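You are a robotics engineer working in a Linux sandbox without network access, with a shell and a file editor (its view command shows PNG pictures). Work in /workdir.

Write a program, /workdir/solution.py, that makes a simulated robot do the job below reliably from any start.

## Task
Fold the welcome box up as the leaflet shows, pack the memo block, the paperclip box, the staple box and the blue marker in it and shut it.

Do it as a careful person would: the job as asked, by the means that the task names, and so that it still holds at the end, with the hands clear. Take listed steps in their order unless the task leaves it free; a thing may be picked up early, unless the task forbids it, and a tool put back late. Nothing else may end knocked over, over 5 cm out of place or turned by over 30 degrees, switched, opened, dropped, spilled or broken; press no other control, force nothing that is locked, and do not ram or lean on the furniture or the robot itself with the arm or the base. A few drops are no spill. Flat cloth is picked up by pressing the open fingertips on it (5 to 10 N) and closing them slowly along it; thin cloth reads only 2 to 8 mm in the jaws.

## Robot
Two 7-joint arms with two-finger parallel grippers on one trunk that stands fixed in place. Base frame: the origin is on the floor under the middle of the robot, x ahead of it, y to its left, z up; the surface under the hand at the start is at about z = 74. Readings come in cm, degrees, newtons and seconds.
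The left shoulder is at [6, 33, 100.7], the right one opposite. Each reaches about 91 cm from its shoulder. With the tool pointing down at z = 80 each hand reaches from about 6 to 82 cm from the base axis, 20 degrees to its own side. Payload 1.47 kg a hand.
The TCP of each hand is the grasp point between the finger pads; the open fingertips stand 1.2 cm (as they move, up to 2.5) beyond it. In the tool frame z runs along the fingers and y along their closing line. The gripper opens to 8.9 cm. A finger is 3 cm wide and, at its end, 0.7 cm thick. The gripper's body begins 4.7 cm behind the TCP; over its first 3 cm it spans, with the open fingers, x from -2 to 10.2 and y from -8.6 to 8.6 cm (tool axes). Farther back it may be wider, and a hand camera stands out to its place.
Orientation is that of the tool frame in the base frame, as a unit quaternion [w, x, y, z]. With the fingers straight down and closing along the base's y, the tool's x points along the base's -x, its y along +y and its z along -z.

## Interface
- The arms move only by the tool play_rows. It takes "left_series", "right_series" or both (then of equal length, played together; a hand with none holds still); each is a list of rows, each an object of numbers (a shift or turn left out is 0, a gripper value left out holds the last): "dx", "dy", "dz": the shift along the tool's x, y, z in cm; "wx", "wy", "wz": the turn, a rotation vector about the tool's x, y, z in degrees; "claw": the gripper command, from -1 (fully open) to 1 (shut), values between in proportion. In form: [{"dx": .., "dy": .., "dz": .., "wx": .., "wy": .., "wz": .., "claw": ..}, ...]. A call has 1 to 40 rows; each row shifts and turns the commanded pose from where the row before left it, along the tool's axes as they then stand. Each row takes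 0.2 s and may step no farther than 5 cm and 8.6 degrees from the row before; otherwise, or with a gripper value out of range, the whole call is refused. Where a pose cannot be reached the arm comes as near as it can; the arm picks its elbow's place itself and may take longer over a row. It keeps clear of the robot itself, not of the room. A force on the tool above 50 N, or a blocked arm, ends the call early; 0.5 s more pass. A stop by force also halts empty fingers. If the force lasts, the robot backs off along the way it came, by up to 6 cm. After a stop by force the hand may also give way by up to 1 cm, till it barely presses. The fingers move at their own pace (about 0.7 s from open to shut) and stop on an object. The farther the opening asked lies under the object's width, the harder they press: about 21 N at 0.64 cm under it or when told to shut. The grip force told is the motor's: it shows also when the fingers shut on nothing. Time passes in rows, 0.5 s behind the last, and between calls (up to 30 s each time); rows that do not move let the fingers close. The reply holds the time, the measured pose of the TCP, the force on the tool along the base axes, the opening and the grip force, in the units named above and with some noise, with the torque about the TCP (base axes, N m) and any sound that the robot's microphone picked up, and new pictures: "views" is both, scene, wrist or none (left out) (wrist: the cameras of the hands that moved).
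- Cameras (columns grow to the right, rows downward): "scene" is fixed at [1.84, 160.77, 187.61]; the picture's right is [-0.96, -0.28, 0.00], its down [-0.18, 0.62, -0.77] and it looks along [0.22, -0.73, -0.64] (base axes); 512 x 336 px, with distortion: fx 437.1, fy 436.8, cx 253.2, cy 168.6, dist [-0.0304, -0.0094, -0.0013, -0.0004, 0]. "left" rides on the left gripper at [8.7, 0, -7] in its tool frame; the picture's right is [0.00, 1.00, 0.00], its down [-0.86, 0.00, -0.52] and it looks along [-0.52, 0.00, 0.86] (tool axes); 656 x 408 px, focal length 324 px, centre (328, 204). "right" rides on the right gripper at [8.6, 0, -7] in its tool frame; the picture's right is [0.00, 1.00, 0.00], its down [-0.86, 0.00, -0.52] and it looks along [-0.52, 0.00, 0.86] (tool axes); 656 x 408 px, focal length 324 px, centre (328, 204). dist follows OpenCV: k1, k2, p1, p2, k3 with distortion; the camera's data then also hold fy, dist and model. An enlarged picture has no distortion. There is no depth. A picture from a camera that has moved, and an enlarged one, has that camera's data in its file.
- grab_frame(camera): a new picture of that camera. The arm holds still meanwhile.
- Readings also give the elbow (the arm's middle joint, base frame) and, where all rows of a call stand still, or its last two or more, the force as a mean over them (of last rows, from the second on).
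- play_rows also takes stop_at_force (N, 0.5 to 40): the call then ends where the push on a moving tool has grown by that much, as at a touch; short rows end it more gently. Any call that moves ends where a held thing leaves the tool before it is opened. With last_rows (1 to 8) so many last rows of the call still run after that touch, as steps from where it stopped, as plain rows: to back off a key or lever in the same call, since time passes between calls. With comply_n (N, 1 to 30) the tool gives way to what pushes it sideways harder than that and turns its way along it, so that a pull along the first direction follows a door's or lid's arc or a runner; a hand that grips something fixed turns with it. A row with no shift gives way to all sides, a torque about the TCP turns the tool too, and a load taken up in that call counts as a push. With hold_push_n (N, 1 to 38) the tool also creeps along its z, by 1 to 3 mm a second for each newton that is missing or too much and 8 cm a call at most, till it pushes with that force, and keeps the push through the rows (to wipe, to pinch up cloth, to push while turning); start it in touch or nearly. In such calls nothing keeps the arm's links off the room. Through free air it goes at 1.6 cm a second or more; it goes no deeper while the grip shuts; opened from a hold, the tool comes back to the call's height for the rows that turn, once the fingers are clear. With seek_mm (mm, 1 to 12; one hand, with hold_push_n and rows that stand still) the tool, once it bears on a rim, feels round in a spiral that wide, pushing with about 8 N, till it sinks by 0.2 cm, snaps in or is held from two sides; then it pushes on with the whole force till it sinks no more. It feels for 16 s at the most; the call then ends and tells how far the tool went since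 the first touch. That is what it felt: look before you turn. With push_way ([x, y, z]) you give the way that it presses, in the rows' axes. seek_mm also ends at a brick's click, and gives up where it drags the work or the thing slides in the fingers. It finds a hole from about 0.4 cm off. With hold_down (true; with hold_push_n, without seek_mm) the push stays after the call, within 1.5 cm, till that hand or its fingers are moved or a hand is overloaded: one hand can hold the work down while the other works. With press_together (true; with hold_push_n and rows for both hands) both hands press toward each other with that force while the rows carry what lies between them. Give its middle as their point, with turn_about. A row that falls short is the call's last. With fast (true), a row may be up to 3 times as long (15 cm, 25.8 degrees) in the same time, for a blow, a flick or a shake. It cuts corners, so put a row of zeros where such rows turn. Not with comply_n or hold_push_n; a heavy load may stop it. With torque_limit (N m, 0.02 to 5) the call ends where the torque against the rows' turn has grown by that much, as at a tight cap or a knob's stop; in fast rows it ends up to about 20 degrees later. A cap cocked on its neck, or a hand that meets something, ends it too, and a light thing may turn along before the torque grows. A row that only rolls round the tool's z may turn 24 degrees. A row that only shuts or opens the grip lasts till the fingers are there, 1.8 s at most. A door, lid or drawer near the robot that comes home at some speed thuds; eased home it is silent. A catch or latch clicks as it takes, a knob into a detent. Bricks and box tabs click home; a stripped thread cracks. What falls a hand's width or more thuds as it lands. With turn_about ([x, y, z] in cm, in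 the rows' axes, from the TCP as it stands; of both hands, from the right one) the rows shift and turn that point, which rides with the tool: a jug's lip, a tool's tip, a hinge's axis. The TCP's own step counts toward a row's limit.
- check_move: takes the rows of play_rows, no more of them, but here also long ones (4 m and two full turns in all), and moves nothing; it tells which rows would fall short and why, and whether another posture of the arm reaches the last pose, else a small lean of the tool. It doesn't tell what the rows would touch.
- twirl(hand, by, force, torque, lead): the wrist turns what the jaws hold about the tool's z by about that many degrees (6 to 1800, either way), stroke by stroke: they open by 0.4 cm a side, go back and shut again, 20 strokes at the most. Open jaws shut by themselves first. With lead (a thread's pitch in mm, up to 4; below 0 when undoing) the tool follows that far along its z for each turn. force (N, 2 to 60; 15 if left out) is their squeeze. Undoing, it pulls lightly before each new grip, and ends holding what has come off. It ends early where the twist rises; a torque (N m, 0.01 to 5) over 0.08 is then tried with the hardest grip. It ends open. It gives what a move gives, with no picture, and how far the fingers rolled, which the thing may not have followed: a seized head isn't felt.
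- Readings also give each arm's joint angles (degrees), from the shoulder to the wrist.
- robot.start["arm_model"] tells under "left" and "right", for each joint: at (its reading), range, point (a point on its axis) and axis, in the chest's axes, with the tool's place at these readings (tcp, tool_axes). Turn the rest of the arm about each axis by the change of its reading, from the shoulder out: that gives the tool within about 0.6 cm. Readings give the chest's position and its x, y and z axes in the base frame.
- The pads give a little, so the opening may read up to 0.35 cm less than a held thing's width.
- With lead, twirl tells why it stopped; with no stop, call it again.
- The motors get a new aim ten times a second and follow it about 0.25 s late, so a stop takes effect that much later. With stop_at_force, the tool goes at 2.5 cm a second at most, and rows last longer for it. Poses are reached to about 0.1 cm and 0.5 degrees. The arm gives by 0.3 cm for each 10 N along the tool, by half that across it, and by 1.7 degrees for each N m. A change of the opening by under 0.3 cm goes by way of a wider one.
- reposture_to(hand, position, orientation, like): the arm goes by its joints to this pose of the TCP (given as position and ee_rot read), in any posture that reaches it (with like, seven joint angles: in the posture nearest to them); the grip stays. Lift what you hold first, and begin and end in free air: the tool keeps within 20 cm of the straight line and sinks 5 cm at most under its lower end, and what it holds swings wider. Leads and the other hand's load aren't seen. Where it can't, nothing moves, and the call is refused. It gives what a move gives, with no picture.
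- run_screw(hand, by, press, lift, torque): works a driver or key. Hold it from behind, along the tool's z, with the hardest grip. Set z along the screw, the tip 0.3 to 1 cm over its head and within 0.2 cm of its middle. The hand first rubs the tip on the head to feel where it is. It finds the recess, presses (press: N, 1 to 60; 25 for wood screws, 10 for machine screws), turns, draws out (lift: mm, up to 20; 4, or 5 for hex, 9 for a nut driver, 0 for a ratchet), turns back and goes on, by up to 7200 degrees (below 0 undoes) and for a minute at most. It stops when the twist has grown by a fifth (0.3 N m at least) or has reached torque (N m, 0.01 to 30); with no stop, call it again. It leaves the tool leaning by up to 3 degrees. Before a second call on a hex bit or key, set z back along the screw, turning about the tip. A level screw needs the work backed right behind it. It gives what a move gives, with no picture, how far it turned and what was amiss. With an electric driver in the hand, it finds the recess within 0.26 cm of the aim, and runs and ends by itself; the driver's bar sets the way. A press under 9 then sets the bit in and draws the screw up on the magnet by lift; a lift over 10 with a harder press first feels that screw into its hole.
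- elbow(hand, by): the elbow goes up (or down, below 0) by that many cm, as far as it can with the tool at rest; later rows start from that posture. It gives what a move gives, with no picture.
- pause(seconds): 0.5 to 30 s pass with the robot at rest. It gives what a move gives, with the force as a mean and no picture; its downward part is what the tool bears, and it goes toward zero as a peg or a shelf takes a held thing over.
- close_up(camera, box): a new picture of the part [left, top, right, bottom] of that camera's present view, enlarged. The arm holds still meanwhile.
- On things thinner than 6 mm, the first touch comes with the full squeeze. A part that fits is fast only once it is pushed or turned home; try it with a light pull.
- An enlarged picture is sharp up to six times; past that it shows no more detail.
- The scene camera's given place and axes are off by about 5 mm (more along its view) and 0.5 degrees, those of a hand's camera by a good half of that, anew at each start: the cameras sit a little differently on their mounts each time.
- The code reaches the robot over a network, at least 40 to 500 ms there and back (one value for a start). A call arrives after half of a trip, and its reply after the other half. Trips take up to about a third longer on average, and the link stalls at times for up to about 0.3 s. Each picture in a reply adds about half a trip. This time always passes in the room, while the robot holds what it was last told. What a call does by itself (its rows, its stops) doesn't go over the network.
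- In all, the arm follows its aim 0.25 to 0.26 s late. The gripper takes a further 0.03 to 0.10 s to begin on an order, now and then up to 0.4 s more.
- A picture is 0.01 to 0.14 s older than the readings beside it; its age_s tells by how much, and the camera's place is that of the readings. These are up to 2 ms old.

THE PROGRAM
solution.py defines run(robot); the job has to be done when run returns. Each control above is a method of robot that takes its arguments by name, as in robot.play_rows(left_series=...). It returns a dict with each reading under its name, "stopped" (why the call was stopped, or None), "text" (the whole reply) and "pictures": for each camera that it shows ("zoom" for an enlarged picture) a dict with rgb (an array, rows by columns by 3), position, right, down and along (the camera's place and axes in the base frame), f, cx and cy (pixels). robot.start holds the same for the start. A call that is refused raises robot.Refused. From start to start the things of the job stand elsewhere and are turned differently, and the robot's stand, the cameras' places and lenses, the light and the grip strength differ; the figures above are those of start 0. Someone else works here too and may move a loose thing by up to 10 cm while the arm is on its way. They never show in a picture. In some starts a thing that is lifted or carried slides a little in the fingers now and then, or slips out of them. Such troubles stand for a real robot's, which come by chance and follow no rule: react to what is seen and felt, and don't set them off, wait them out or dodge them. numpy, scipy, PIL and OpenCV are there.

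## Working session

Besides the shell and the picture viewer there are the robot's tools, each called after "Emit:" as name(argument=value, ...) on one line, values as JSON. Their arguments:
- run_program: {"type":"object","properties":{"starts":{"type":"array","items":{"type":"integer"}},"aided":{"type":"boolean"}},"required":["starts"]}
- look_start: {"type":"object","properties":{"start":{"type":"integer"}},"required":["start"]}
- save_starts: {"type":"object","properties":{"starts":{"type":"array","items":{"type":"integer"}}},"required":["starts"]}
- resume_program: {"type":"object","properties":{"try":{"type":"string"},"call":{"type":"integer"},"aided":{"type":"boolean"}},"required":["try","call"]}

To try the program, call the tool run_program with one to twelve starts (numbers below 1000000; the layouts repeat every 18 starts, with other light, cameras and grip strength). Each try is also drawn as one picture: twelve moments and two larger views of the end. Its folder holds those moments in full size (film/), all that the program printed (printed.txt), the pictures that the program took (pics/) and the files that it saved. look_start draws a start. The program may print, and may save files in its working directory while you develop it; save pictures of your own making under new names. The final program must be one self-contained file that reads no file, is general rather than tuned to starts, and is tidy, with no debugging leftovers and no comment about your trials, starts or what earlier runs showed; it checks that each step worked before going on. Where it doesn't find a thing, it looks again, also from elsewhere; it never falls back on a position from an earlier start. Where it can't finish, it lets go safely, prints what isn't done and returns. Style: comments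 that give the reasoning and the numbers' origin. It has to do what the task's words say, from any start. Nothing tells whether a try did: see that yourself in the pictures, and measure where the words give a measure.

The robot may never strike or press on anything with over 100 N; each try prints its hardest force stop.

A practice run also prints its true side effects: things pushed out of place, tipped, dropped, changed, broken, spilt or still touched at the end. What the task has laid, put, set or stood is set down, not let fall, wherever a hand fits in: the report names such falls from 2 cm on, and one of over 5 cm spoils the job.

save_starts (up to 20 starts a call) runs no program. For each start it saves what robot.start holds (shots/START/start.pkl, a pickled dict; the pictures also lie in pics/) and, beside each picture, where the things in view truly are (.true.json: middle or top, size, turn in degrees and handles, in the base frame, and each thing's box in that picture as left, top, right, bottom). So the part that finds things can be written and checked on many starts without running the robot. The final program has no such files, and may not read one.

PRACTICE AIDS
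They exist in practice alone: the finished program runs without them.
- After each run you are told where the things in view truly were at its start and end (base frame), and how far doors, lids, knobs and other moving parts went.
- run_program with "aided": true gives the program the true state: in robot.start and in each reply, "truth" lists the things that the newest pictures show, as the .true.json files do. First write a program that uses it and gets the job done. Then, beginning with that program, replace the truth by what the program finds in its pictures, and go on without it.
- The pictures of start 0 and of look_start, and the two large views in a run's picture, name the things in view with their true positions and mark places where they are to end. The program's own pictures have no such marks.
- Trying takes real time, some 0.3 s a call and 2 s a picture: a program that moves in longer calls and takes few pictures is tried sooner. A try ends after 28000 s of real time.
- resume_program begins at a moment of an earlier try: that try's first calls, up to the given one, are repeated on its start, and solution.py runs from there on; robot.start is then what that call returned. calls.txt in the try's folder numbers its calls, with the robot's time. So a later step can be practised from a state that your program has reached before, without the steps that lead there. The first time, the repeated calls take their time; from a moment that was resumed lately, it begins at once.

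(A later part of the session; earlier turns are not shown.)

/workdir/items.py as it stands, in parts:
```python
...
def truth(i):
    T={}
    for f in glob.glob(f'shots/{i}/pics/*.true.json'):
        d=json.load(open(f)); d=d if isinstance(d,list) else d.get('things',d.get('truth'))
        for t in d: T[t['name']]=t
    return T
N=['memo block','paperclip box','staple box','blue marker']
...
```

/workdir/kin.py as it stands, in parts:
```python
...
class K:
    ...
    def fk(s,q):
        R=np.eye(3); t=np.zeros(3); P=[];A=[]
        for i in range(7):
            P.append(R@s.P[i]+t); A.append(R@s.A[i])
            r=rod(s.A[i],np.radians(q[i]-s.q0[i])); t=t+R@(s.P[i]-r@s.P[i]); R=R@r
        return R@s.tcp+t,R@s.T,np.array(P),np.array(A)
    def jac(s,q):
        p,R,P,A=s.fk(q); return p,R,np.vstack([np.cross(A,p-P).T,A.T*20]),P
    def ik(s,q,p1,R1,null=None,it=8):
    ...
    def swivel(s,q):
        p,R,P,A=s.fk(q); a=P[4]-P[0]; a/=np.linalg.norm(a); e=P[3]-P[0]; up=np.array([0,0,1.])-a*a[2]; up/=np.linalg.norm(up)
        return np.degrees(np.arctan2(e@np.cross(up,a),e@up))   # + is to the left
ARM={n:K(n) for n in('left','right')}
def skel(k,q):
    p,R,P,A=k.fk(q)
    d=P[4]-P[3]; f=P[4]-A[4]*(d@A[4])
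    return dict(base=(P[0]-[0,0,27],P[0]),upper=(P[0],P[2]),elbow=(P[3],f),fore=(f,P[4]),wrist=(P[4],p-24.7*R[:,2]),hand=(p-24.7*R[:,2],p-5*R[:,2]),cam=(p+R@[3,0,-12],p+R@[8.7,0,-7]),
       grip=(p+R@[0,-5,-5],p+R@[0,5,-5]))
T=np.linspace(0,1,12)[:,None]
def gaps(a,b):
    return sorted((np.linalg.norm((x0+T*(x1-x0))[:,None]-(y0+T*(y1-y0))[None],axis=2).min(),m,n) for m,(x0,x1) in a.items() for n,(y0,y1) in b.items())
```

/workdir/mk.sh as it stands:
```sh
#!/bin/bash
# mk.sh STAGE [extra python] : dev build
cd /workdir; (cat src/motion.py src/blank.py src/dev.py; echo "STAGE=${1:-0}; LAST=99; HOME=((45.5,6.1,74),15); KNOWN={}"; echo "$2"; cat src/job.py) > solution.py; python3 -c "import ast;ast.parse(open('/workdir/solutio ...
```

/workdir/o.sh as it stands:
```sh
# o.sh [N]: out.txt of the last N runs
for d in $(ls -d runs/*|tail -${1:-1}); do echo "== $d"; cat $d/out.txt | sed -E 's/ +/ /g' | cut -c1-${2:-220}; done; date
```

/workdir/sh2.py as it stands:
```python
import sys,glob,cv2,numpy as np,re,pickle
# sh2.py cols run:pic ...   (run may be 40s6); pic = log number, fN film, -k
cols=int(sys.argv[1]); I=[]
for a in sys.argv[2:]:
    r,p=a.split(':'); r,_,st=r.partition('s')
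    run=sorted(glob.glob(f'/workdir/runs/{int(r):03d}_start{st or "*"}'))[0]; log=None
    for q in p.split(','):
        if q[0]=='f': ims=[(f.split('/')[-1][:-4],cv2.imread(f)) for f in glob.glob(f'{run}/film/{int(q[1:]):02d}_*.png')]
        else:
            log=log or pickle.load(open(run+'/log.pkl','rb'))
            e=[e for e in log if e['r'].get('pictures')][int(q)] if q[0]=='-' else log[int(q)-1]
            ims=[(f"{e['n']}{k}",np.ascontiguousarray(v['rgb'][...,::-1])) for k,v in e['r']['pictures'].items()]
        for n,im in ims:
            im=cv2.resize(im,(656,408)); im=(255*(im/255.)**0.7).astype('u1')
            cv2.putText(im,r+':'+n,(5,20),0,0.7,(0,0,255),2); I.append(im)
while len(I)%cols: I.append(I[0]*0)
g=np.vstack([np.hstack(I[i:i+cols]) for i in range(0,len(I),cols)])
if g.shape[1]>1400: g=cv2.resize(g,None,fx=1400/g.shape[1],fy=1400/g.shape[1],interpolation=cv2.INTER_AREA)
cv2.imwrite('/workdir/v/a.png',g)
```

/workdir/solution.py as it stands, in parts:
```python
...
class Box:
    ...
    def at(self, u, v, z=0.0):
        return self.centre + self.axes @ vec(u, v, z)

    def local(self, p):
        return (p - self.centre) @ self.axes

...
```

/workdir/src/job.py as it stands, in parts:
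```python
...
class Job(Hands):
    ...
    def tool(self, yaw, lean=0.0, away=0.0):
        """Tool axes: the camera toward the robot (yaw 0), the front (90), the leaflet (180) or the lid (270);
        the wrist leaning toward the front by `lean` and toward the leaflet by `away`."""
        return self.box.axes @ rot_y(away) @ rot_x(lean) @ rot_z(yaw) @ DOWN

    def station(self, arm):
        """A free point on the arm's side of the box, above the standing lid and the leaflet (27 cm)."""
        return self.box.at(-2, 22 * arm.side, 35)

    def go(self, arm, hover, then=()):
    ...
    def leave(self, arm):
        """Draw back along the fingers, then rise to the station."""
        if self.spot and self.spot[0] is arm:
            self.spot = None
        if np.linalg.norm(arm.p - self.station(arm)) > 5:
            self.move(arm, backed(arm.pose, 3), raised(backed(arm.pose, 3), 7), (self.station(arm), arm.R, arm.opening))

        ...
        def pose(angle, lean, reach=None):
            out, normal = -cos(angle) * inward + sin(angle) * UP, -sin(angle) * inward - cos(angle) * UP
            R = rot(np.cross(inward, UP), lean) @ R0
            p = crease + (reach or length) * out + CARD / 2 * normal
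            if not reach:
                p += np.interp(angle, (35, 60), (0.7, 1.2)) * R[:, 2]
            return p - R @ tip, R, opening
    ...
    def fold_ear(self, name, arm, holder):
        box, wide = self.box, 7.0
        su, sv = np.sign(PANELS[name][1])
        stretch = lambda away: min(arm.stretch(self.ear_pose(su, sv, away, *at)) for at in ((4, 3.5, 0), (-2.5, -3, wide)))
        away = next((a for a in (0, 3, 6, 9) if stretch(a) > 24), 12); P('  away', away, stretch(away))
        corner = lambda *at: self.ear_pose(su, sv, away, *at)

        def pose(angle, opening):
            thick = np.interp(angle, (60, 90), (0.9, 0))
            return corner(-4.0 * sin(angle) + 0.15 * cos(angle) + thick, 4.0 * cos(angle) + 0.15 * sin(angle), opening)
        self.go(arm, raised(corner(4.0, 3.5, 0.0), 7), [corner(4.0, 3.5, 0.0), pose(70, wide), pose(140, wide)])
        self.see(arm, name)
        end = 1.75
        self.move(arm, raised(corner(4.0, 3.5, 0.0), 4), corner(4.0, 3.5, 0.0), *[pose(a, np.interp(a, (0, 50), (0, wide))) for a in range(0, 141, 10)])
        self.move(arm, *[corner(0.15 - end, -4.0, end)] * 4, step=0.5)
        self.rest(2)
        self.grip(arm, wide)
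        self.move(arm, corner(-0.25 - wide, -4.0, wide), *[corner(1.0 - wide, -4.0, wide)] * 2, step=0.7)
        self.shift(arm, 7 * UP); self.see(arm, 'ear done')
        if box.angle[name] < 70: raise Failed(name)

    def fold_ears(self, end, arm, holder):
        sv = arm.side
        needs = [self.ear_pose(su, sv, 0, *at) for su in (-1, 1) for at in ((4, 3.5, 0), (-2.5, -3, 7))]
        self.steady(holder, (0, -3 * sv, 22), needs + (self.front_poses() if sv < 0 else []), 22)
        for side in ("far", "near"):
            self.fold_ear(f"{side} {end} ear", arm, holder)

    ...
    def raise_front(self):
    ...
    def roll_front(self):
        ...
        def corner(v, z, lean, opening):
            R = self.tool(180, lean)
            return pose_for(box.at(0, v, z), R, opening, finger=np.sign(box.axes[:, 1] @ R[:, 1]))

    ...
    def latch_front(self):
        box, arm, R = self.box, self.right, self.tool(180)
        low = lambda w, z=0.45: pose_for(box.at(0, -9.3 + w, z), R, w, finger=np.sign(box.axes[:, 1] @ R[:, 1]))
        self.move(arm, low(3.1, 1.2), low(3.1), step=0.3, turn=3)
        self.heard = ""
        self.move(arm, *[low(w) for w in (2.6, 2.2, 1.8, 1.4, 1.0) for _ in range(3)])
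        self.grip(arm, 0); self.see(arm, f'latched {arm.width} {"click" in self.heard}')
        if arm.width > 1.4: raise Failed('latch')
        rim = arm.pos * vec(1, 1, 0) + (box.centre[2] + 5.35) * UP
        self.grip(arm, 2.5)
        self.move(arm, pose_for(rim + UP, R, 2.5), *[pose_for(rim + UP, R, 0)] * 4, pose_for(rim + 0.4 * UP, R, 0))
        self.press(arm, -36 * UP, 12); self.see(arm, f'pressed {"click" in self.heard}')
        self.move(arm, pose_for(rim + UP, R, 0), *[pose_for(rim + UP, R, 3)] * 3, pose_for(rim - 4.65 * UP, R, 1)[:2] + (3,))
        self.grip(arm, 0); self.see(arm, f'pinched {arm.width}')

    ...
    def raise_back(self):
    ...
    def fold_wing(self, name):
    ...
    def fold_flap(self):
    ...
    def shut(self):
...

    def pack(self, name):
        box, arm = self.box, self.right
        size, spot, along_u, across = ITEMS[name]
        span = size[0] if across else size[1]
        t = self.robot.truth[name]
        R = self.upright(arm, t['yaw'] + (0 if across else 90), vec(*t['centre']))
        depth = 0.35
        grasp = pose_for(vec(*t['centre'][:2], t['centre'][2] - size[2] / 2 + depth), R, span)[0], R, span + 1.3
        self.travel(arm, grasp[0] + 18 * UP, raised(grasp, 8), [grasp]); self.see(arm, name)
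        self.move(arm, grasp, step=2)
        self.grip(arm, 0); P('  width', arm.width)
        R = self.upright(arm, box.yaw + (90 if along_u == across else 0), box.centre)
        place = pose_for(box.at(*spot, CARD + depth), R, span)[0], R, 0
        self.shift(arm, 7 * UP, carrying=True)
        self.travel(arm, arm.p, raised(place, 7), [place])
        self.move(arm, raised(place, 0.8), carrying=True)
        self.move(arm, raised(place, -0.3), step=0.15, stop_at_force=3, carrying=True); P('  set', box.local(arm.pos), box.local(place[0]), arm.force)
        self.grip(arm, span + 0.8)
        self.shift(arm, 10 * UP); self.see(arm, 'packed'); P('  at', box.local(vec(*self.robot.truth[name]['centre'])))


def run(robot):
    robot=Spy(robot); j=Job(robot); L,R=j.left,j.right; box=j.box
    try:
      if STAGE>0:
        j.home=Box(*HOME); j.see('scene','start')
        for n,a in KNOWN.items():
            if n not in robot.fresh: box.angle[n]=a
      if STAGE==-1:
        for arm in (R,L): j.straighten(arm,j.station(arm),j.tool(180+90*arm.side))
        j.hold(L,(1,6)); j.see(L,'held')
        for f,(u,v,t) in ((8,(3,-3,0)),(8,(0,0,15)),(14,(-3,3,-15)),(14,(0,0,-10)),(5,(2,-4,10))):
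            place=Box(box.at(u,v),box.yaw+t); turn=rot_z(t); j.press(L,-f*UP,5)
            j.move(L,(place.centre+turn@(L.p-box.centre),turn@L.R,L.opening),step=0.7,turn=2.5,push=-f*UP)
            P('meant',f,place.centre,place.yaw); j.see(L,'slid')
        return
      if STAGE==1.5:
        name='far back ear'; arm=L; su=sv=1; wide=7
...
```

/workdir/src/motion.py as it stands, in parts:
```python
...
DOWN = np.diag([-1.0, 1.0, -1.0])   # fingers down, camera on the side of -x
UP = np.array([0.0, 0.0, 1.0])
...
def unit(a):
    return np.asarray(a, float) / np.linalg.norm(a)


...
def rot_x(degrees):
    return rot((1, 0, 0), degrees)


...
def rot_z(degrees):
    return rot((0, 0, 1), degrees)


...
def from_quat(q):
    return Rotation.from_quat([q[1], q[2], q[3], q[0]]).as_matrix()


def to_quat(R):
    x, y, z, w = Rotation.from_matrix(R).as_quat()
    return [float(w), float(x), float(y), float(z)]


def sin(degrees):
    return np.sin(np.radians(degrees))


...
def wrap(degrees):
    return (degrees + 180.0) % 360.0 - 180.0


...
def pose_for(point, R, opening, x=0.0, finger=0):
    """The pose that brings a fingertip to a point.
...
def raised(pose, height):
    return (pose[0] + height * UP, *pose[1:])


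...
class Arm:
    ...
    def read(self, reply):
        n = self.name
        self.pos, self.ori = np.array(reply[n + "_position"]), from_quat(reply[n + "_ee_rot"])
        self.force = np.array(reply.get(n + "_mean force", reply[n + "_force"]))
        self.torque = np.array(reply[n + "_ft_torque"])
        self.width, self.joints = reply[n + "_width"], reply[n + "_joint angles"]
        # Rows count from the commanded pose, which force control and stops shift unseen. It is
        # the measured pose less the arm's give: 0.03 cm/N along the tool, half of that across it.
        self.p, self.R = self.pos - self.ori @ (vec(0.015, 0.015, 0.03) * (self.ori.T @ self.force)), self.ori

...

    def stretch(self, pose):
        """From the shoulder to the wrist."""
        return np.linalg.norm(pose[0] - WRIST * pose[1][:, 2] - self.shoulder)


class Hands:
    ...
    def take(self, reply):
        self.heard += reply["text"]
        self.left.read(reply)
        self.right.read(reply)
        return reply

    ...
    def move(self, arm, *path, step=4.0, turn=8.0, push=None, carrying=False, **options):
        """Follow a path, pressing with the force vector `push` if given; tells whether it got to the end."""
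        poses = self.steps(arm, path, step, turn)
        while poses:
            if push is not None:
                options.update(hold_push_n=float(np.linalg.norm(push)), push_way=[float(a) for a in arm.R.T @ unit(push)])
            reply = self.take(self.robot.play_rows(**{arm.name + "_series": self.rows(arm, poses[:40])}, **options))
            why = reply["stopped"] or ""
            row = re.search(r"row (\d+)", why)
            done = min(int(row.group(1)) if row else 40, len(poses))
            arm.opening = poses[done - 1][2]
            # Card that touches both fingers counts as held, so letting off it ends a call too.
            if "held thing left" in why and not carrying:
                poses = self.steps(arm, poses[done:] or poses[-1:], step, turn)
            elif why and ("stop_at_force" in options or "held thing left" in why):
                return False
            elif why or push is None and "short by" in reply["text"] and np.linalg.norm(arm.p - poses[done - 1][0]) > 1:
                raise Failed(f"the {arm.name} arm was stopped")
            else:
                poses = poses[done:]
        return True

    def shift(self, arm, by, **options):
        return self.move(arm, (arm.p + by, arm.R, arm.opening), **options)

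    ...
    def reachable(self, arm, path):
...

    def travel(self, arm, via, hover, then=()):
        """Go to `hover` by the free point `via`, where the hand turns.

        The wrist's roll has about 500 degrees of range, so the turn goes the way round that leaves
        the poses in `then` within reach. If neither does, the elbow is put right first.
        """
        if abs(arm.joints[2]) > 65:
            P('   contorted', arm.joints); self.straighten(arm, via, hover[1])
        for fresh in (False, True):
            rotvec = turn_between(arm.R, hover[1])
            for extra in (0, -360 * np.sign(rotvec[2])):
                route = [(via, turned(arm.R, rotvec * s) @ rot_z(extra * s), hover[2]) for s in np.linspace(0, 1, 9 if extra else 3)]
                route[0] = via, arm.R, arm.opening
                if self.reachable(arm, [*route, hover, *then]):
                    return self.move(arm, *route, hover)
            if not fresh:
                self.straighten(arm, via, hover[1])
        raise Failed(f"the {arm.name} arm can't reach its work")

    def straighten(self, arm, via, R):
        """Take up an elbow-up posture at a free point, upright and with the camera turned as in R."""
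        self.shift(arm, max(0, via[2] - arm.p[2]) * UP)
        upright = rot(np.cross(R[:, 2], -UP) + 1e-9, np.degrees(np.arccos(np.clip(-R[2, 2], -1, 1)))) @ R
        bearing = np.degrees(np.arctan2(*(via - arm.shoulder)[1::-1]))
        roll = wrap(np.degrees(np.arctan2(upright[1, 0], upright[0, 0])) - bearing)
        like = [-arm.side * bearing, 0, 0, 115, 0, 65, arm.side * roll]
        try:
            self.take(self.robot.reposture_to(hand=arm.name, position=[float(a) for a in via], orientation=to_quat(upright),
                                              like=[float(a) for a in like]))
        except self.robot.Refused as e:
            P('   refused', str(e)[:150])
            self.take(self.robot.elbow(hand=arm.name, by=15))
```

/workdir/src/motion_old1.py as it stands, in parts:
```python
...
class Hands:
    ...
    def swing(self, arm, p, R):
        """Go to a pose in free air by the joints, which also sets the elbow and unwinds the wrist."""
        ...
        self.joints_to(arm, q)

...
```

```bash
cd /workdir && sh o.sh
```

```text
== runs/051_start15
1 start FS=92 NS=88 FBE=-32 NFE=-13 FFE=-32 box[52.5, 23.8, 74.1],2.0,0 l [13.55 14.8 11.96] F[-0. -1. -1.] r [-0.04 -2.28 2.56] F[-2. -0. 22.]
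3 down FBE=-28 NS=88 FS=81 NFE=-13 FFE=-32 box[52.5, 23.8, 74.1],2.0,0 l [14.02 14.99 4.93] F[2. 3. 3.]
5 0 FBE=-2 NS=88 FS=87 NFE=-13 FFE=-32 box[52.5, 23.8, 74.1],2.0,0 l [11.06 15.63 5.34] F[ 1. 6. 10.]
7 20 FBE=7 FS=99 NS=88 NFE=-13 FFE=-32 box[52.5, 23.8, 74.1],2.0,0 l [10.76 15.59 5.23] F[-2. 9. 11.]
9 40 FBE=7 FS=99 NS=88 NFE=-13 FFE=-32 box[52.7, 23.5, 74.1],1.0,0 l [10.55 14.98 4.49] F[-3. 9. 6.]
11 60 FBE=7 FS=97 NS=88 NFE=-13 FFE=-32 box[52.7, 23.5, 74.1],1.0,0 l [10.82 12.74 4.34] F[-0. 4. 2.]
13 80 FBE=13 FS=101 NS=88 BW=-1 NFE=-13 FFE=-32 lid=1 box[52.7, 23.5, 74.2],1.0,0 l [ 9.9 11.86 4.27] F[2. 3. 2.]
15 100 FBE=13 FS=104 NS=88 BW=-2 FFE=-32 NFE=-13 box[52.7, 23.5, 74.2],1.0,0 l [ 9.38 10.45 4.36] F[3. 3. 2.]
17 120 FBE=13 FS=101 NS=88 BW=-1 NFE=-13 FFE=-32 box[52.7, 23.5, 74.2],1.0,0 l [9.8 9.26 4.38] F[2. 3. 2.]
19 140 FBE=12 FS=98 NS=88 NFE=-13 FFE=-32 box[52.7, 23.5, 74.1],1.0,0 l [10.62 8.01 4.33] F[2. 2. 3.]
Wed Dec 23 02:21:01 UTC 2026
```

```bash
cd /workdir; python3 sh2.py 2 51:3,5,9,13; python3 - <<'E'
import pickle
log=pickle.load(open('/workdir/runs/051_start15/log.pkl','rb'))
for n in (1,3):
  for t in log[n-1]['r']['truth']:
    if 'right back ear' in t['name'] or 'right side' in t['name']: print({k:v for k,v in t.items() if k not in('box',)})
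E
```

```text
{'name': 'welcome box right side', 'centre': [62.1, 24.1, 76.7], 'moves': 'turns', 'axis': [0.03, -1.0, 0.0], 'pivot': [62.2, 24.1, 74.1], 'now': 92.3, 'shut_open': [90.0, 0.0]}
{'name': 'welcome box right back ear', 'centre': [63.2, 35.4, 76.8], 'handles': [[64.4, 37.3, 76.4]], 'moves': 'turns', 'axis': [-0.04, 0.0, 1.0], 'pivot': [61.8, 32.9, 76.8], 'now': -32.4, 'shut_open': [90.0, 0.0]}
{'name': 'welcome box right back ear', 'centre': [63.5, 35.5, 76.5], 'handles': [[64.4, 37.5, 75.9]], 'moves': 'turns', 'axis': [0.15, 0.0, 0.99], 'pivot': [62.3, 33.0, 76.7], 'now': -28.1, 'shut_open': [90.0, 0.0]}
{'name': 'welcome box right side', 'centre': [62.5, 24.1, 76.7], 'moves': 'turns', 'axis': [0.03, -1.0, 0.0], 'pivot': [62.2, 24.1, 74.1], 'now': 81.3, 'shut_open': [90.0, 0.0]}
```

View /workdir/v/a.png

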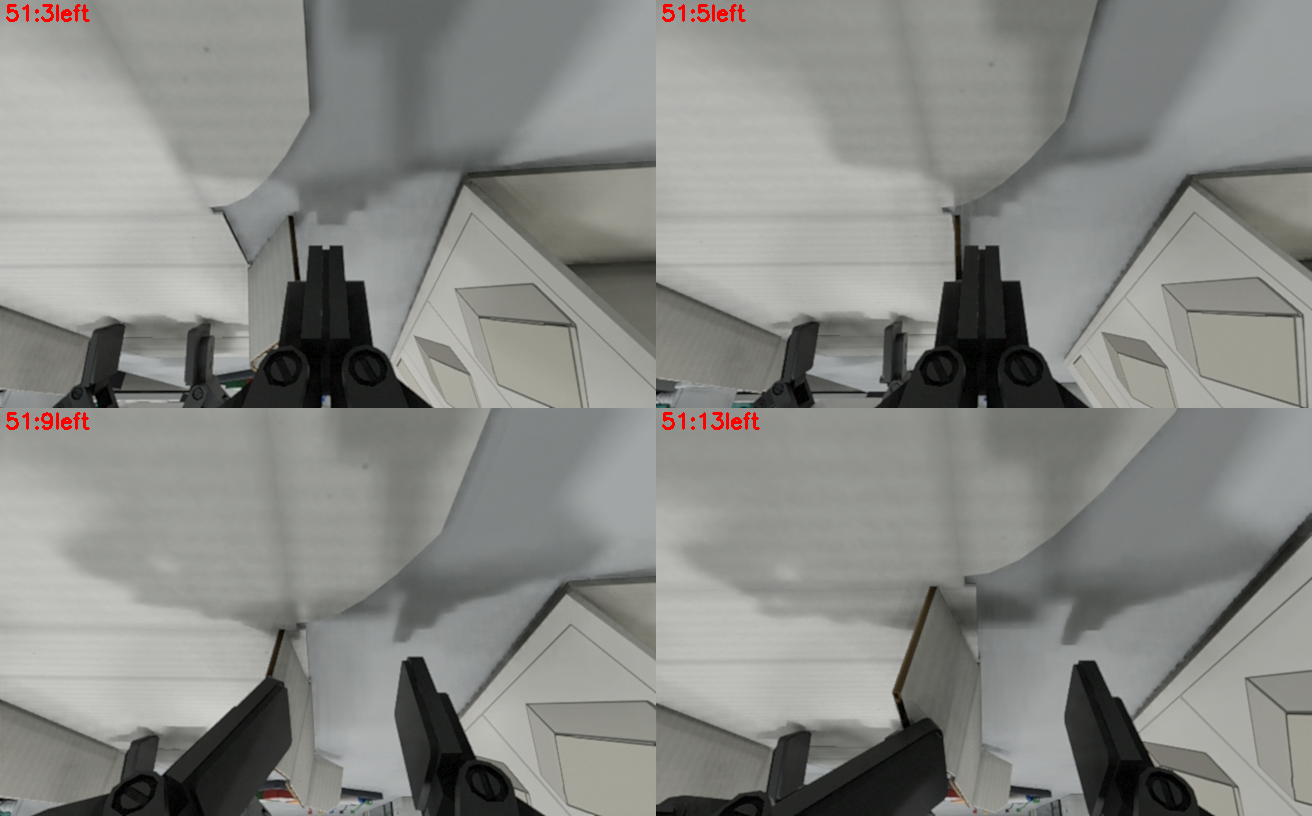

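```bash
cd /workdir && cp src/job_old2.py src/job.py && cat plan.py items.py | head -60; python3 - <<'E'
import pickle,glob,numpy as np
for i in range(18):
    s=pickle.load(open(f'/workdir/shots/{i}/start.pkl','rb'))
    p=s['pictures']
    print(i,s['left_position'],s['right_position'],[round(x) for x in s['left_joint angles']][2::4],[round(x) for x in s['right_joint angles']][2::4],[ (k,round(float(v['f'])),'dist' in v) for k,v in p.items()], p['left']['rgb'].shape)
print({k:v for k,v in p['left'].items() if k!='rgb'})
E
```

```text
import sys,pickle,numpy as np
src=open('solution.py').read().replace("_out=open('out.txt','w')","import sys;_out=open('/dev/null','w')")
G={}; exec(src,G); globals().update(G)
LAY=[(38,30,23),(46,18,3),(40,21,-7),(40,9,13),(46,22,10),(43,22,-8),(45.5,6,15),(49,7,17),(38,21.5,-20),(39,11,12),(41,16,-6),(41,20,-17),(49,20,-8),(41,-0.6,12),(45.5,22,-11),(57,22,1),(51,28,1),(48,29,-7)]
class Rb: pass
def job(i):
    r=Rb(); r.start=pickle.load(open(f'shots/{i}/start.pkl','rb'))
    j=Job.__new__(Job); Hands.__init__(j,r); x,y,a=LAY[i]; j.box=Box((x,y,74),a); j.home=Box((x,y,74),a); return j
def rep(j,needs):
    got=[]; G['P']=lambda *a: got.append(a[1])
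    pl=j.best_place(needs); j.box.centre,j.box.yaw=pl.centre,pl.yaw
    return '%3.0f %3.0f %3.0f [%2.0f %2.0f]%s'%(*got[0][:5],'!' if got[0][5]>0.05 else ' ')
if __name__=='__main__':
  for i in range(18):
    j=job(i); L,R=j.left,j.right; b=j.box; o=[]
    st=[np.linalg.norm(p-WRIST*Q[:,2]-a.shoulder) for a,(p,Q,_) in [(L,j.hold_pose(L,1,6))]+[(R,q) for q in j.side_poses(R,-1)[3]]]
    o.append('[%2.0f %2.0f]'%(min(st),max(st)))
    b.angle['near side']=88
    o.append(rep(j,[(R,j.hold_pose(R,-1,-6))]+[(L,q) for q in j.side_poses(L,1)[3]]))
    b.angle['far side']=88
    ear=lambda a:[(a,j.ear_pose(su,a.side,0,*at)) for su in (-1,1) for at in ((4,3.5,0),(-2.5,-3,7))]
    o.append(rep(j,ear(L)+[(R,j.hold_pose(R,0,-3))]))
    o.append(rep(j,ear(R)+[(R,q) for q in j.front_poses()]+[(L,j.hold_pose(L,0,3))]))
    for n in PANELS:
        if 'ear' in n.split() or n in('front wall','wall top','inner wall'): b.angle[n]=90
    o.append(rep(j,[(L,j.flap_pose(*at)) for at in ((0,25,0),(40,15,0),(88,12,0))]+[(R,j.hold_pose(R,0,1,28))]))
    b.angle['back wall']=37; b.angle['lid']=float(sys.argv[1])
    for n in('far wing','near wing'):
        o.append(rep(j,[(L,q) for q in (j.twist_pose(n,0,7.5),j.twist_pose(n,65),j.twist_pose(n,130),j.squeeze_pose(n,50),j.squeeze_pose(n,163))]+[(R,j.hold_pose(R,0,1,28))])); b.angle[n]=98
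    print('%2d'%i,'|'.join(o),np.round(b.centre[:2]),b.yaw)
import json,glob,numpy as np
def truth(i):
    T={}
    for f in glob.glob(f'shots/{i}/pics/*.true.json'):
        d=json.load(open(f)); d=d if isinstance(d,list) else d.get('things',d.get('truth'))
        for t in d: T[t['name']]=t
    return T
N=['memo block','paperclip box','staple box','blue marker']
def rect(t,n=40):
    a=np.radians(t['yaw']); X=np.array([np.cos(a),np.sin(a)]); Y=np.array([-X[1],X[0]]); s=np.array(t['size'][:2])/2; c=np.array(t['centre'][:2])
    k=np.linspace(-1,1,n)[:,None]
    return c,X,Y,s,np.vstack([c+k*s[0]*X+e*s[1]*Y for e in(-1,1)]+[c+k*s[1]*Y+e*s[0]*X for e in(-1,1)])
if __name__=='__main__':
  for i in range(18):
    T=truth(i); o=[]
    if i==0: print([ (n,T[n]) for n in N+['stationery tray'] if n in T], list(T))
    for n in N:
        if n not in T: o.append('   ?   '); continue
        c,X,Y,s,_=rect(T[n]); P=np.vstack([rect(T[m],200)[4] for m in N+['stationery tray'] if m!=n and m in T])-c
        g=[]
        for A,B,h in ((X,Y,s[0]),(Y,X,s[1])):
            m=abs(P@B)<1.7; g.append((h,(abs(P[m]@A)-h).min() if m.any() else 9))
        g.sort(); o.append('%4.1f/%4.1f'%(g[0][1],g[1][1]))
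    t=T.get('stationery tray'); print(i,' | '.join(o),t and (t['centre'],t['yaw']),[ (np.round(T[n]['centre'][:2]).tolist(),round(T[n]['yaw'])) for n in N if n in T])
0 [38.34, 25.94, 107.3] [66.53, -32.99, 96.61] [-40, -140] [-38, 168] [('scene', 437, True), ('right', 324, False), ('left', 324, False)] (408, 656, 3)
1 [42.88, 17.42, 100.69] [41.36, -20.76, 103.46] [-14, -154] [-48, -138] [('scene', 315, True), ('right', 324, False), ('left', 324, False)] (408, 656, 3)
2 [43.73, 24.03, 104.19] [44.65, -12.21, 104.39] [-46, -148] [-14, -150] [('scene', 437, True), ('right', 324, False), ('left', 324, False)] (408, 656, 3)
3 [46.0, 4.94, 100.7] [38.9, -36.58, 106.35] [8, -145] [40, 148] [('scene', 362, True), ('right', 324, False), ('left', 324, False)] (408, 656, 3)
4 [42.61, 18.04, 101.19] [58.17, -28.16, 98.16] [-46, -142] [84, -149] [('scene', 422, True), ('right', 324, False), ('left', 324, False)] (408, 656, 3)
5 [48.03, 23.43, 98.99] [41.7, -20.05, 107.62] [-68, -145] [-46, -139] [('scene', 437, True), ('right', 324, False), ('left', 324, False)] (408, 656, 3)
6 [46.24, -2.14, 99.04] [43.86, -46.73, 99.43] [12, -137] [47, 146] [('scene', 437, True), ('right', 324, False), ('left', 324, False)] (408, 656, 3)
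7 [46.26, 1.36, 103.08] [44.95, -34.03, 99.33] [14, -141] [-59, -153] [('scene', 326, True), ('right', 324, False), ('left', 324, False)] (408, 656, 3)
8 [44.17, 13.85, 105.36] [37.58, -27.02, 108.24] [-18, -150] [-40, -139] [('scene', 437, True), ('right', 324, False), ('left', 324, False)] (408, 656, 3)
9 [46.25, -1.69, 100.73] [39.1, -46.63, 105.73] [11, -138] [34, 142] [('scene', 437, True), ('right', 324, False), ('left', 324, False)] (408, 656, 3)
10 [45.26, 9.68, 97.35] [41.82, -19.82, 107.94] [4, -149] [-46, -139] [('scene', 437, True), ('right', 324, False), ('left', 324, False)] (408, 656, 3)
11 [43.58, 15.59, 101.98] [43.19, -31.37, 103.72] [-14, -152] [51, 156] [('scene', 437, True), ('right', 324, False), ('left', 324, False)] (408, 656, 3)
12 [44.34, 13.27, 103.9] [41.97, -19.54, 100.97] [-21, -150] [-50, -139] [('scene', 312, True), ('right', 324, False), ('left', 324, False)] (408, 656, 3)
13 [39.02, 3.43, 104.67] [45.39, -39.44, 106.39] [8, -139] [43, 157] [('scene', 325, True), ('right', 324, False), ('left', 324, False)] (408, 656, 3)
14 [38.99, 3.46, 108.15] [28.91, -65.83, 99.08] [7, -139] [15, 121] [('scene', 410, True), ('right', 324, False), ('left', 324, False)] (408, 656, 3)
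15 [45.45, 8.75, 100.18] [47.24, -26.87, 101.79] [3, -148] [-64, -144] [('scene', 429, True), ('right', 324, False), ('left', 324, False)] (408, 656, 3)
16 [45.66, 20.91, 101.76] [46.16, -16.64, 98.5] [-52, -148] [-70, -136] [('scene', 338, True), ('right', 324, False), ('left', 324, False)] (408, 656, 3)
17 [42.0, 19.39, 101.56] [44.48, -12.74, 102.96] [-44, -143] [-22, -149] [('scene', 437, True), ('right', 324, False), ('left', 324, False)] (408, 656, 3)
{'position': array([ 33.43,  19.54, 108.46]), 'right': array([1.e-03, 1.e+00, 9.e-04]), 'down': array([ 0.8552, -0.0013,  0.5183]), 'along': array([ 5.183e-01,  2.000e-04, -8.552e-01]), 'f': 323.7, 'cx': 328.0, 'cy': 204.0, 'age_s': 0.017}
```

```bash
cd /workdir && cat > fake.py <<'E'
# offline kinematic stand-in for the robot
from kin import *
import collections,copy
BIG={'base','upper','elbow','fore','wrist'}
class Refused(Exception): pass
class Fake:
    Refused=Refused
    def __init__(s,i):
        s.start=pickle.load(open(f'/workdir/shots/{i}/start.pkl','rb'))
        s.q={n:np.array(s.start[n+'_joint angles']) for n in ARM}; s.cmd={n:ARM[n].fk(s.q[n])[:2] for n in ARM}; s.w={n:8.9 for n in ARM}
        s.phase='start'; s.stat=collections.OrderedDict(); s.t=0; s.n=0; s.watch=None
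        s.start.update(s.reply())
    def reply(s,text='',push=None):
        r=dict(text=text+' click',stopped=None,t=s.t); s.n+=1
        for n,k in ARM.items():
            p,R,P,A=k.fk(s.q[n]); x,y,z,w=Ro.from_matrix(R).as_quat()
            r.update({n+'_position':p,n+'_ee_rot':[w,x,y,z],n+'_force':np.array([0,0,3.]) if push==n else np.zeros(3),n+'_ft_torque':np.zeros(3),n+'_width':max(s.w[n],.3),n+'_joint angles':s.q[n].round(1).tolist(),n+'_elbow':P[3]})
        return r
    def judge(s,n,q,err):
        o='left' if n=='right' else 'right'; a=skel(ARM[n],q); g=gaps(a,skel(ARM[o],s.q[o]))
        big=min(x for x in g if x[1] in BIG or x[2] in BIG); small=min(x for x in g if not(x[1] in BIG or x[2] in BIG))
        own=gaps({k:a[k] for k in('wrist','hand','cam','grip')},{k:a[k] for k in('base','upper')})[0]
        fu=gaps({'fore':(a['fore'][1]*.5+a['fore'][0]*.5,a['fore'][1])},{k:a[k] for k in('base','upper')})[0]
        lim=np.minimum(q-ARM[n].lim[:,0],ARM[n].lim[:,1]-q)
        return dict(big=big,small=small,own=min(own,fu),lim=(lim.min(),n[0],int(lim.argmin())+1),err=(-err,n[0]),sw=(-abs(ARM[n].swivel(q)),n[0]))
    def note(s,n,q,err):
        d=s.stat.setdefault(s.phase,{})
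        J=s.judge(n,q,err)
        if s.watch: J.update(s.watch(n,q))
        for k,v in J.items():
            if k not in d or v[0]<d[k][0]: d[k]=(*v,s.n)
    def follow(s,n,rows,each):
        k=ARM[n]; q=s.q[n]; p,R=s.cmd[n]
        for w in rows:
            d=np.array([w.get(a,0) for a in('dx','dy','dz')]); v=np.radians([w.get(a,0) for a in('wx','wy','wz')]); N=int(max(np.linalg.norm(d)/4.1,np.linalg.norm(v)/.15))+1
            for i in range(1,N+1):
                if np.linalg.norm(d)+np.linalg.norm(v)<1e-6: continue
                q,err=k.ik(q,p+R@d*i/N,R@Ro.from_rotvec(v*i/N).as_matrix()); each(q,err)
            p=p+R@d; R=R@Ro.from_rotvec(v).as_matrix()
        return q,(p,R)
    def play_rows(s,**kw):
        for n in ARM:
            rows=kw.get(n+'_series')
            if not rows: continue
            s.q[n],_=s.follow(n,rows,lambda q,e:s.note(n,q,e)); s.cmd[n]=ARM[n].fk(s.q[n])[:2]
            for w in rows:
                if 'claw' in w: s.w[n]=(1-w['claw'])/2*8.9
            s.t+=.2*len(rows)+.8
            return s.reply(push=n if 'hold_push_n' in kw else None)
    def check_move(s,**kw):
        n=[n for n in ARM if n+'_series' in kw][0]; bad=[]
        def each(q,e):
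            J=s.judge(n,q,e)
            if e>.5 or J['big'][0]<10.5 or J['own'][0]<11 or J['small'][0]<4: bad.append(f"{q.round()} {e:.1f} {J['big']} {J['own']}")
        s.follow(n,kw[n+'_series'],each)
        return dict(text='would fall short '+bad[0] if bad else 'ok',stopped=None)
    def reposture_to(s,hand,position,orientation,like):
        k=ARM[hand]; w,x,y,z=orientation; R=Ro.from_quat([x,y,z,w]).as_matrix(); like=np.array(like); q=np.clip(like,*k.lim.T)
        for _ in range(6):
            q,err=k.ik(q,position,R,it=30); J=k.jac(q)[2]; N=np.linalg.svd(J)[2][-1]; q=np.clip(q+N*(N@(like-q))*.7,*k.lim.T)
        q,err=k.ik(q,position,R,it=30)
        if err>.3: raise Refused('reposture')
        q0=s.q[hand]; ph=s.phase
        for f in np.linspace(0,1,8)[1:]: s.note(hand,q0+(q-q0)*f,0)
        s.t+=1+abs(q-q0).max()/100; s.q[hand]=q; s.cmd[hand]=k.fk(q)[:2]
        return s.reply()
    def pause(s,seconds): s.t+=seconds; return s.reply()
    def grab_frame(s,camera): return s.reply()
    def elbow(s,hand,by): return s.reply()
E
cat > dry.py <<'E'
import sys,re,numpy as np,cv2
from fake import *
import items as IT
from multiprocessing import Pool
G={}; exec(open('solution.py').read().replace("_out=open('out.txt','w')","_out=open('/dev/null','w')"),G)
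Box,Job,Hands,Failed,vec=[G[k] for k in('Box','Job','Hands','Failed','vec')]
def one(i):
    r=Fake(i%18); T=IT.truth(i%18); b=T['welcome box']; msgs=[]
    rng=np.random.default_rng(i); jit=(i>=18)*rng.uniform(-1,1,3)*[3,4,5]
    def P(*a):
        if 'check' in str(a[0]) or 'refused' in str(a[0]): msgs.append((r.phase,*a))
        if 'place' in str(a[0]): r.stat.setdefault(r.phase,{}).setdefault('pl',(0,[]))[1].append(a[1].round().astype(int).tolist())
    G['P']=P
    class J(Job):
        def __init__(s):
            Hands.__init__(s,r); s.box=Box((b['centre'][0]+jit[0],b['centre'][1]+jit[1],74),b['yaw']+jit[2]); s.home=Box(s.box.centre,s.box.yaw); s.spot=None
        def see(s,arm,tag=''):
            if tag in('done','ear done'): s.box.angle[s.now]=88
        def fold_side(s,name,*a): s.now=r.phase=name; super().fold_side(name,*a)
        def fold_ear(s,name,*a): s.now=r.phase=name; super().fold_ear(name,*a)
    j=J(); L,R,box=j.left,j.right,j.box; r.truth=T
    def watch(n,q):
        p,Rm,P_,A=ARM[n].fk(q); u,v,z=j.home.local(np.vstack([G['hull']((p,Rm,r.w[n])),P_[4]])).T
        m=(z<27)&(abs(v)<25)
        return dict(leaf=((16.4+.7*z-u)[m].min(initial=99),n[0]))
    r.watch=watch
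    def ph(n): r.phase=n
    err=''
    try:
        j.begin(); j.fold_side('near side',R,L); j.fold_side('far side',L,R)
        ph('back'); j.fold_ears('back',L,R); ph('front'); j.fold_ears('front',R,L)
        ph('raise front'); j.raise_front(); ph('roll'); j.roll_front(); j.latch_front()
        for n in('front wall','wall top','inner wall'): box.angle[n]=90
        ph('raise back'); j.raise_back(); box.angle['back wall']=35
        for n in('far wing','near wing'): ph(n); j.fold_wing(n); box.angle[n]=98
        ph('flap'); j.fold_flap(); box.angle['flap']=75
        ph('pack'); j.leave(L); j.leave(R)
        for n in G['ITEMS']: j.pack(n)
        ph('shut'); j.shut()
    except Failed as e: err=f'FAILED in {r.phase}: {e}'
    o=[]
    TH=dict(big=12,small=5,own=12.5,lim=2,err=-.3,sw=-60,leaf=0)
    for p,d in r.stat.items():
        bad=[f"{k}={v[0]:.1f}{'/'.join(map(str,v[1:-1]))}" for k,v in d.items() if k!='pl' and v[0]<TH[k]]
        if bad or V and 'pl' in d: o.append(f"{p}: {' '.join(bad)}"+(f" {d['pl'][1]}" if 'pl' in d else ''))
    return f"{i} {j.home.centre[:2].round()} {j.home.yaw:.0f} t={r.t:.0f} {err} | "+' | '.join(o)+''.join('\n      '+' '.join(map(str,m))[:170].replace('np.float64','') for m in msgs[-2:] if err or V)
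V='-v' in sys.argv
if __name__=='__main__':
    L=[k for a in sys.argv[1:] if a!='-v' for k in (range(*map(int,a.split(':'))) if ':' in a else [int(a)])]
    with Pool(2) as p:
        for o in p.imap(one,L): print(o,flush=True)
E
python3 - <<'E'
s=open('/workdir/src/motion.py').read()
i=s.index("    def travel(self")
s=s[:i]+'''    def travel(self, arm, via, hover, then=()):
        """Go to `hover` by the free point `via`, where the arm takes up a posture that also reaches `then`.

        The last joint ends with the camera toward the shoulder, so near there both windings are tried.
        """
        self.move(arm, (via, rot_z(heading(arm.R)) @ DOWN, arm.opening))
        work = arm.bearing((then or [hover])[0][0])
        roll = wrap(heading(hover[1]) + 180 - work)
        for winding in [roll] + [roll - 360 * np.sign(roll)] * (abs(roll) > 120):
            self.reposture(arm, via, np.clip(winding + work - arm.bearing(via), -160, 160))
            route = [(via, hover[1], hover[2])] * bool(hover[1][2, 2] > -0.7) + [hover]
            if self.reachable(arm, [*route, *then]):
                return self.move(arm, *route)
        raise Failed(f"the {arm.name} arm can't reach its work")

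    def reposture(self, arm, point, roll):
        """Stand upright at a free point with the elbow up; at roll 0 the camera is on the side away from the shoulder."""
        bearing = arm.bearing(point)
        like = [-arm.side * bearing, 0, 0, 115, 0, 65, arm.side * roll]
        try:
            self.take(self.robot.reposture_to(hand=arm.name, position=[float(a) for a in point], like=[float(a) for a in like],
                                              orientation=to_quat(rot_z(bearing + roll + 180) @ DOWN)))
        except self.robot.Refused as e:
            P('   refused', str(e)[:150])
'''
s=s.replace('''    def stretch(self, pose):''','''    def bearing(self, point):
        return np.degrees(np.arctan2(*(point - self.shoulder)[1::-1]))

    def stretch(self, pose):''')
s=s.replace('''def sin(degrees):''','''def heading(R):
    """How far a hand is turned from DOWN about the vertical, once it is set upright the shortest way."""
    return np.degrees(np.arctan2(-R[1, 0] - R[0, 1], R[1, 1] - R[0, 0]))


def sin(degrees):''')
open('/workdir/src/motion.py','w').write(s)
s=open('/workdir/src/job.py').read()
s=s.replace('''        return self.box.at(-2, 22 * arm.side, 35)
''','''        point = self.box.at(0, 20 * arm.side, 33)
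        out = (point - arm.shoulder) * vec(1, 1, 0)
        return point + (np.clip(np.linalg.norm(out), 40, 52) - np.linalg.norm(out)) * unit(out)

    def begin(self):
        for arm in (self.left, self.right):
            self.shift(arm, max(0, self.station(arm)[2] - arm.p[2]) * UP)
        for arm in (self.left, self.right):
            self.reposture(arm, self.station(arm), -90 * arm.side)
''')
s=s.replace("(self.station(arm), arm.R, arm.opening))","(self.station(arm), rot_z(heading(arm.R)) @ DOWN, arm.opening))")
s=s.replace("for arm in (R,L): j.straighten(arm,j.station(arm),j.tool(180+90*arm.side))","j.begin()")
s=s.replace("self.travel(arm, grasp[0] + 18 * UP, raised(grasp, 8), [grasp])","self.travel(arm, grasp[0] + 28 * UP, raised(grasp, 8), [grasp])")
s=s.replace("self.travel(arm, arm.p, raised(place, 7), [place])","self.swing(arm, raised(place, 7))")
s=s.replace('''    def pack(self, name):''','''    def swing(self, arm, pose):
        """Carry to an upright pose, turning the way that keeps the last joint off its end."""
        roll = lambda p, R: wrap(heading(R) + 180 - arm.bearing(p))
        turn = roll(*pose[:2]) - roll(arm.p, arm.R) + arm.bearing(pose[0]) - arm.bearing(arm.p)
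        self.move(arm, *[(arm.p + s * (pose[0] - arm.p), rot_z(s * turn) @ arm.R, pose[2]) for s in (1 / 3, 2 / 3)], pose, carrying=True)

    def pack(self, name):''')
s=s.replace("corner(4.0, 3.5, 0.0)","corner(5.2, 3.5, 0.0)").replace("(4, 3.5, 0)","(5.2, 3.5, 0)")
s=s.replace('''        self.move(arm, pose_for(rim + UP, R, 0), *[pose_for(rim + UP, R, 3)] * 3, pose_for(rim - 4.65 * UP, R, 1)[:2] + (3,))
''','''        self.shift(arm, 2.5 * UP)
        self.move(arm, *[pose_for(rim + UP, R, 4)] * 4, pose_for(rim - 4.65 * UP, R, 1)[:2] + (4,))
''')
open('/workdir/src/job.py','w').write(s)
E
./mk.sh 0; python3 - <<'E'
import os; os.chdir('/workdir')
G={}; exec(open('solution.py').read().replace("_out=open('out.txt','w')","_out=None"),G); globals().update(G)
print([round(heading(rot_x(l)@rot_z(a)@DOWN)) for a in (0,40,90,170,-100) for l in(0,50)])
E
export OMP_NUM_THREADS=1; time python3 dry.py 0:18
```

```text
[0, 0, 40, 40, 90, 90, 170, 170, -100, -100]multiprocessing.pool.RemoteTraceback: 
"""
Traceback (most recent call last):
  File "/workdir/dry.py", line 30, in one
    j.begin(); j.fold_side('near side',R,L); j.fold_side('far side',L,R)
               ~~~~~~~~~~~^^^^^^^^^^^^^^^^^
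  File "/workdir/dry.py", line 19, in fold_side
    def fold_side(s,name,*a): s.now=r.phase=name; super().fold_side(name,*a)
                                                  ~~~~~~~~~~~~~~~~~^^^^^^^^^
  File "<string>", line 560, in fold_side
  File "<string>", line 505, in steady
  File "<string>", line 445, in hold
  File "<string>", line 440, in hop
  File "<string>", line 418, in go
  File "<string>", line 239, in travel
TypeError: can't multiply sequence by non-int of type 'numpy.bool'
"""

The above exception was the direct cause of the following exception:

Traceback (most recent call last):
  File "/workdir/dry.py", line 51, in <module>
    for o in p.imap(one,L): print(o,flush=True)
             ~~~~~~^^^^^^^
TypeError: can't multiply sequence by non-int of type 'numpy.bool'

real	0m0.697s
user	0m0.628s
sys	0m0.128s
```

```bash
cd /workdir && sed -i 's/\* (abs(roll) > 120)/* bool(abs(roll) > 120)/' src/motion.py && ./mk.sh 0 && export OMP_NUM_THREADS=1; time python3 dry.py 0:18
```

```text
0 [38. 30.] 23 t=334 FAILED in raise back: the left arm can't reach its work | back: big=11.1grip/base lim=0.1l/7 [[2, 12, -10, 24, 67, 0]] | far back ear: lim=0.2l/7
      raise back    check 6 would fall short [-38. -48.  18. 149.   4.  76. -14.] 0.0 ((9.004328308270882), 'grip', 'wrist') ((20.80289524664707), 'fore', '
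1 [46. 18.] 3 t=329 FAILED in raise back: the left arm can't reach its work | back: lim=0.4l/7 [[3, 2, -5, 27, 56, 0]] | far back ear: lim=1.4l/7
      raise back    check 6 would fall short [  9. -16.   4. 127.  -9.  71.  14.] 0.0 ((9.004055451045117), 'grip', 'wrist') ((23.627543440122626), 'fore', 
2 [40. 21.] -7 t=329 FAILED in raise back: the left arm can't reach its work | far side: lim=0.5l/7 [[-4, 0, 0, 39, 54, 0]] | back: lim=0.0l/7 [[4, 0, 0, 27, 54, 0]]
      raise back    check 6 would fall short [-10. -25.  17. 134.  -3.  70.  -0.] 0.0 ((9.005033502101378), 'grip', 'wrist') ((22.941027737009072), 'fore', 
3 [40.  9.] 13 t=178 FAILED in near back ear: the left arm can't reach its work | far back ear: lim=1.0l/7
      near back ear    check 4 would fall short [-15. -60.  -4. 176.   6.  78.  76.] 0.0 ((29.499234468697342), 'base', 'grip') ((9.25775429235557), 'grip',
4 [46. 22.] 10 t=330 FAILED in raise back: the left arm can't reach its work | back: lim=0.3l/7 [[2, 2, -10, 27, 58, 0]] | far back ear: lim=0.7l/7
      raise back    check 6 would fall short [ -3. -21.  11. 131.  -6.  72.  14.] 0.0 ((9.005233567954864), 'grip', 'wrist') ((23.231210032113975), 'fore', 
5 [43. 22.] -8 t=320 FAILED in raise back: the left arm can't reach its work | far side: lim=1.2l/7 [[-4, 0, 0, 42, 57, 0]] | far back ear: lim=0.8l/7
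      raise back    check 6 would fall short [-67.  75.  48.  28.   0. 132. -37.] 1.1 ((33.90828507051545), 'base', 'fore') ((19.87643953995358), 'fore', 'u
6 [46.  6.] 15 t=331 FAILED in raise back: the left arm can't reach its work | 
      raise back    check 6 would fall short [  3. -11.  26. 120.  -2.  77.  49.] 0.0 ((9.007329832280233), 'grip', 'wrist') ((23.987256901265027), 'fore', 
7 [49.  7.] 17 t=330 FAILED in raise back: the left arm can't reach its work | 
      raise back    check 6 would fall short [ 13.  -7.  15. 117.  -5.  77.  47.] 0.0 ((9.00604482954427), 'grip', 'wrist') ((24.042721552090732), 'fore', '
8 [38. 22.] -20 t=326 FAILED in raise back: the left arm can't reach its work | far side: lim=0.0r/7 [[-4, 0, 0, 38, 53, 0]] | far back ear: lim=0.1l/7 sw=-65.8l | front: lim=1.2r/7 [[0, 4, 0, 34, 51, 0]] | raise front: lim=0.0r/7 | roll: lim=1.4r/7
      raise back    check 6 would fall short [-48.  75.   2.  17.  35. 145. -48.] 1.0 ((29.848130784387173), 'base', 'grip') ((18.817218521219633), 'fore', 
9 [39. 11.] 12 t=178 FAILED in near back ear: the left arm can't reach its work | far back ear: lim=0.0l/7
      near back ear    check 4 would fall short [-22. -57.  -6. 175.   3.  78.  68.] 0.0 ((27.178747729828004), 'base', 'grip') ((9.652099652129754), 'grip'
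10 [41. 16.] -6 t=329 FAILED in raise back: the left arm can't reach its work | back: lim=0.6l/7 [[3, 2, -5, 27, 54, 0]] | far back ear: lim=0.7l/7 | raise front: lim=0.3r/7
      raise back    check 6 would fall short [  9. -22.   8. 133.  -7.  71.   8.] 0.0 ((9.004209330933886), 'grip', 'wrist') ((23.100349182596503), 'fore', 
11 [41. 20.] -17 t=288 FAILED in roll: the right arm can't reach its work | far side: lim=0.1l/7 [[-4, 0, 0, 40, 56, 0]] | far back ear: lim=0.0l/7 | near front ear: lim=0.3r/7 | raise front: lim=0.1r/7
      roll    check 4 would fall short [ 41.  75.  61.  48. 120. -76. -80.] 0.0 ((9.325552841792573), 'fore', 'fore') ((21.442713559610812), 'fore', 'upper'
12 [49. 20.] -8 t=320 FAILED in raise back: the left arm can't reach its work | far back ear: lim=0.1l/7
      raise back    check 6 would fall short [-52.  77.   2.  15.  44. 139. -38.] 1.0 ((38.84832835484012), 'base', 'fore') ((18.643348974907944), 'fore', '
13 [41. -1.] 12 t=338 FAILED in raise back: the left arm can't reach its work | near back ear: lim=0.0l/7 | front: lim=1.5l/7 [[0, 2, -15, 28, 58, 0]]
      raise back    check 6 would fall short [  9.  -9.  29. 118.  -1.  78.  55.] 0.0 ((9.008810947913185), 'grip', 'wrist') ((24.038940225204723), 'fore', 
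14 [46. 22.] -11 t=281 FAILED in roll: the right arm can't reach its work | far side: lim=1.7l/7 [[-4, 0, 0, 44, 59, 0]] | far back ear: lim=0.1l/7 | raise front: lim=1.9r/7
      roll    check 4 would fall short [ 44.  80.  63.  33. 117. -76. -96.] 2.1 ((12.847870283118038), 'fore', 'fore') ((20.216271635666075), 'fore', 'upper
15 [57. 22.] 1 t=332 FAILED in raise back: the left arm can't reach its work | far side: lim=0.7l/7 [[-4, 8, 0, 54, 69, 0]] | back: lim=0.1l/7 [[0, -4, 0, 35, 66, 0]]
      raise back    check 6 would fall short [-51.  90. -20.   6.  67. 134. -36.] 1.4 ((44.6011279733674), 'base', 'fore') ((17.889299092237728), 'fore', 'u
16 [51. 28.] 1 t=322 FAILED in raise back: the left arm can't reach its work | far side: lim=1.3l/7 [[-4, 0, 0, 48, 64, 0]] | far back ear: lim=0.0l/7
      raise back    check 6 would fall short [-69.  77.  50.  27.   2. 127. -30.] 0.7 ((39.87007942645591), 'base', 'fore') ((19.73401300126715), 'fore', 'u
17 [48. 29.] -7 t=320 FAILED in raise back: the left arm can't reach its work | far side: lim=0.3l/7 [[-4, 0, 0, 46, 61, 0]]
      raise back    check 6 would fall short [-64.  77.  51.  25.   0. 130. -33.] 1.6 ((37.12631192513939), 'base', 'fore') ((19.585050937465038), 'fore', '
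real	0m42.228s
user	1m20.551s
sys	0m0.146s
```

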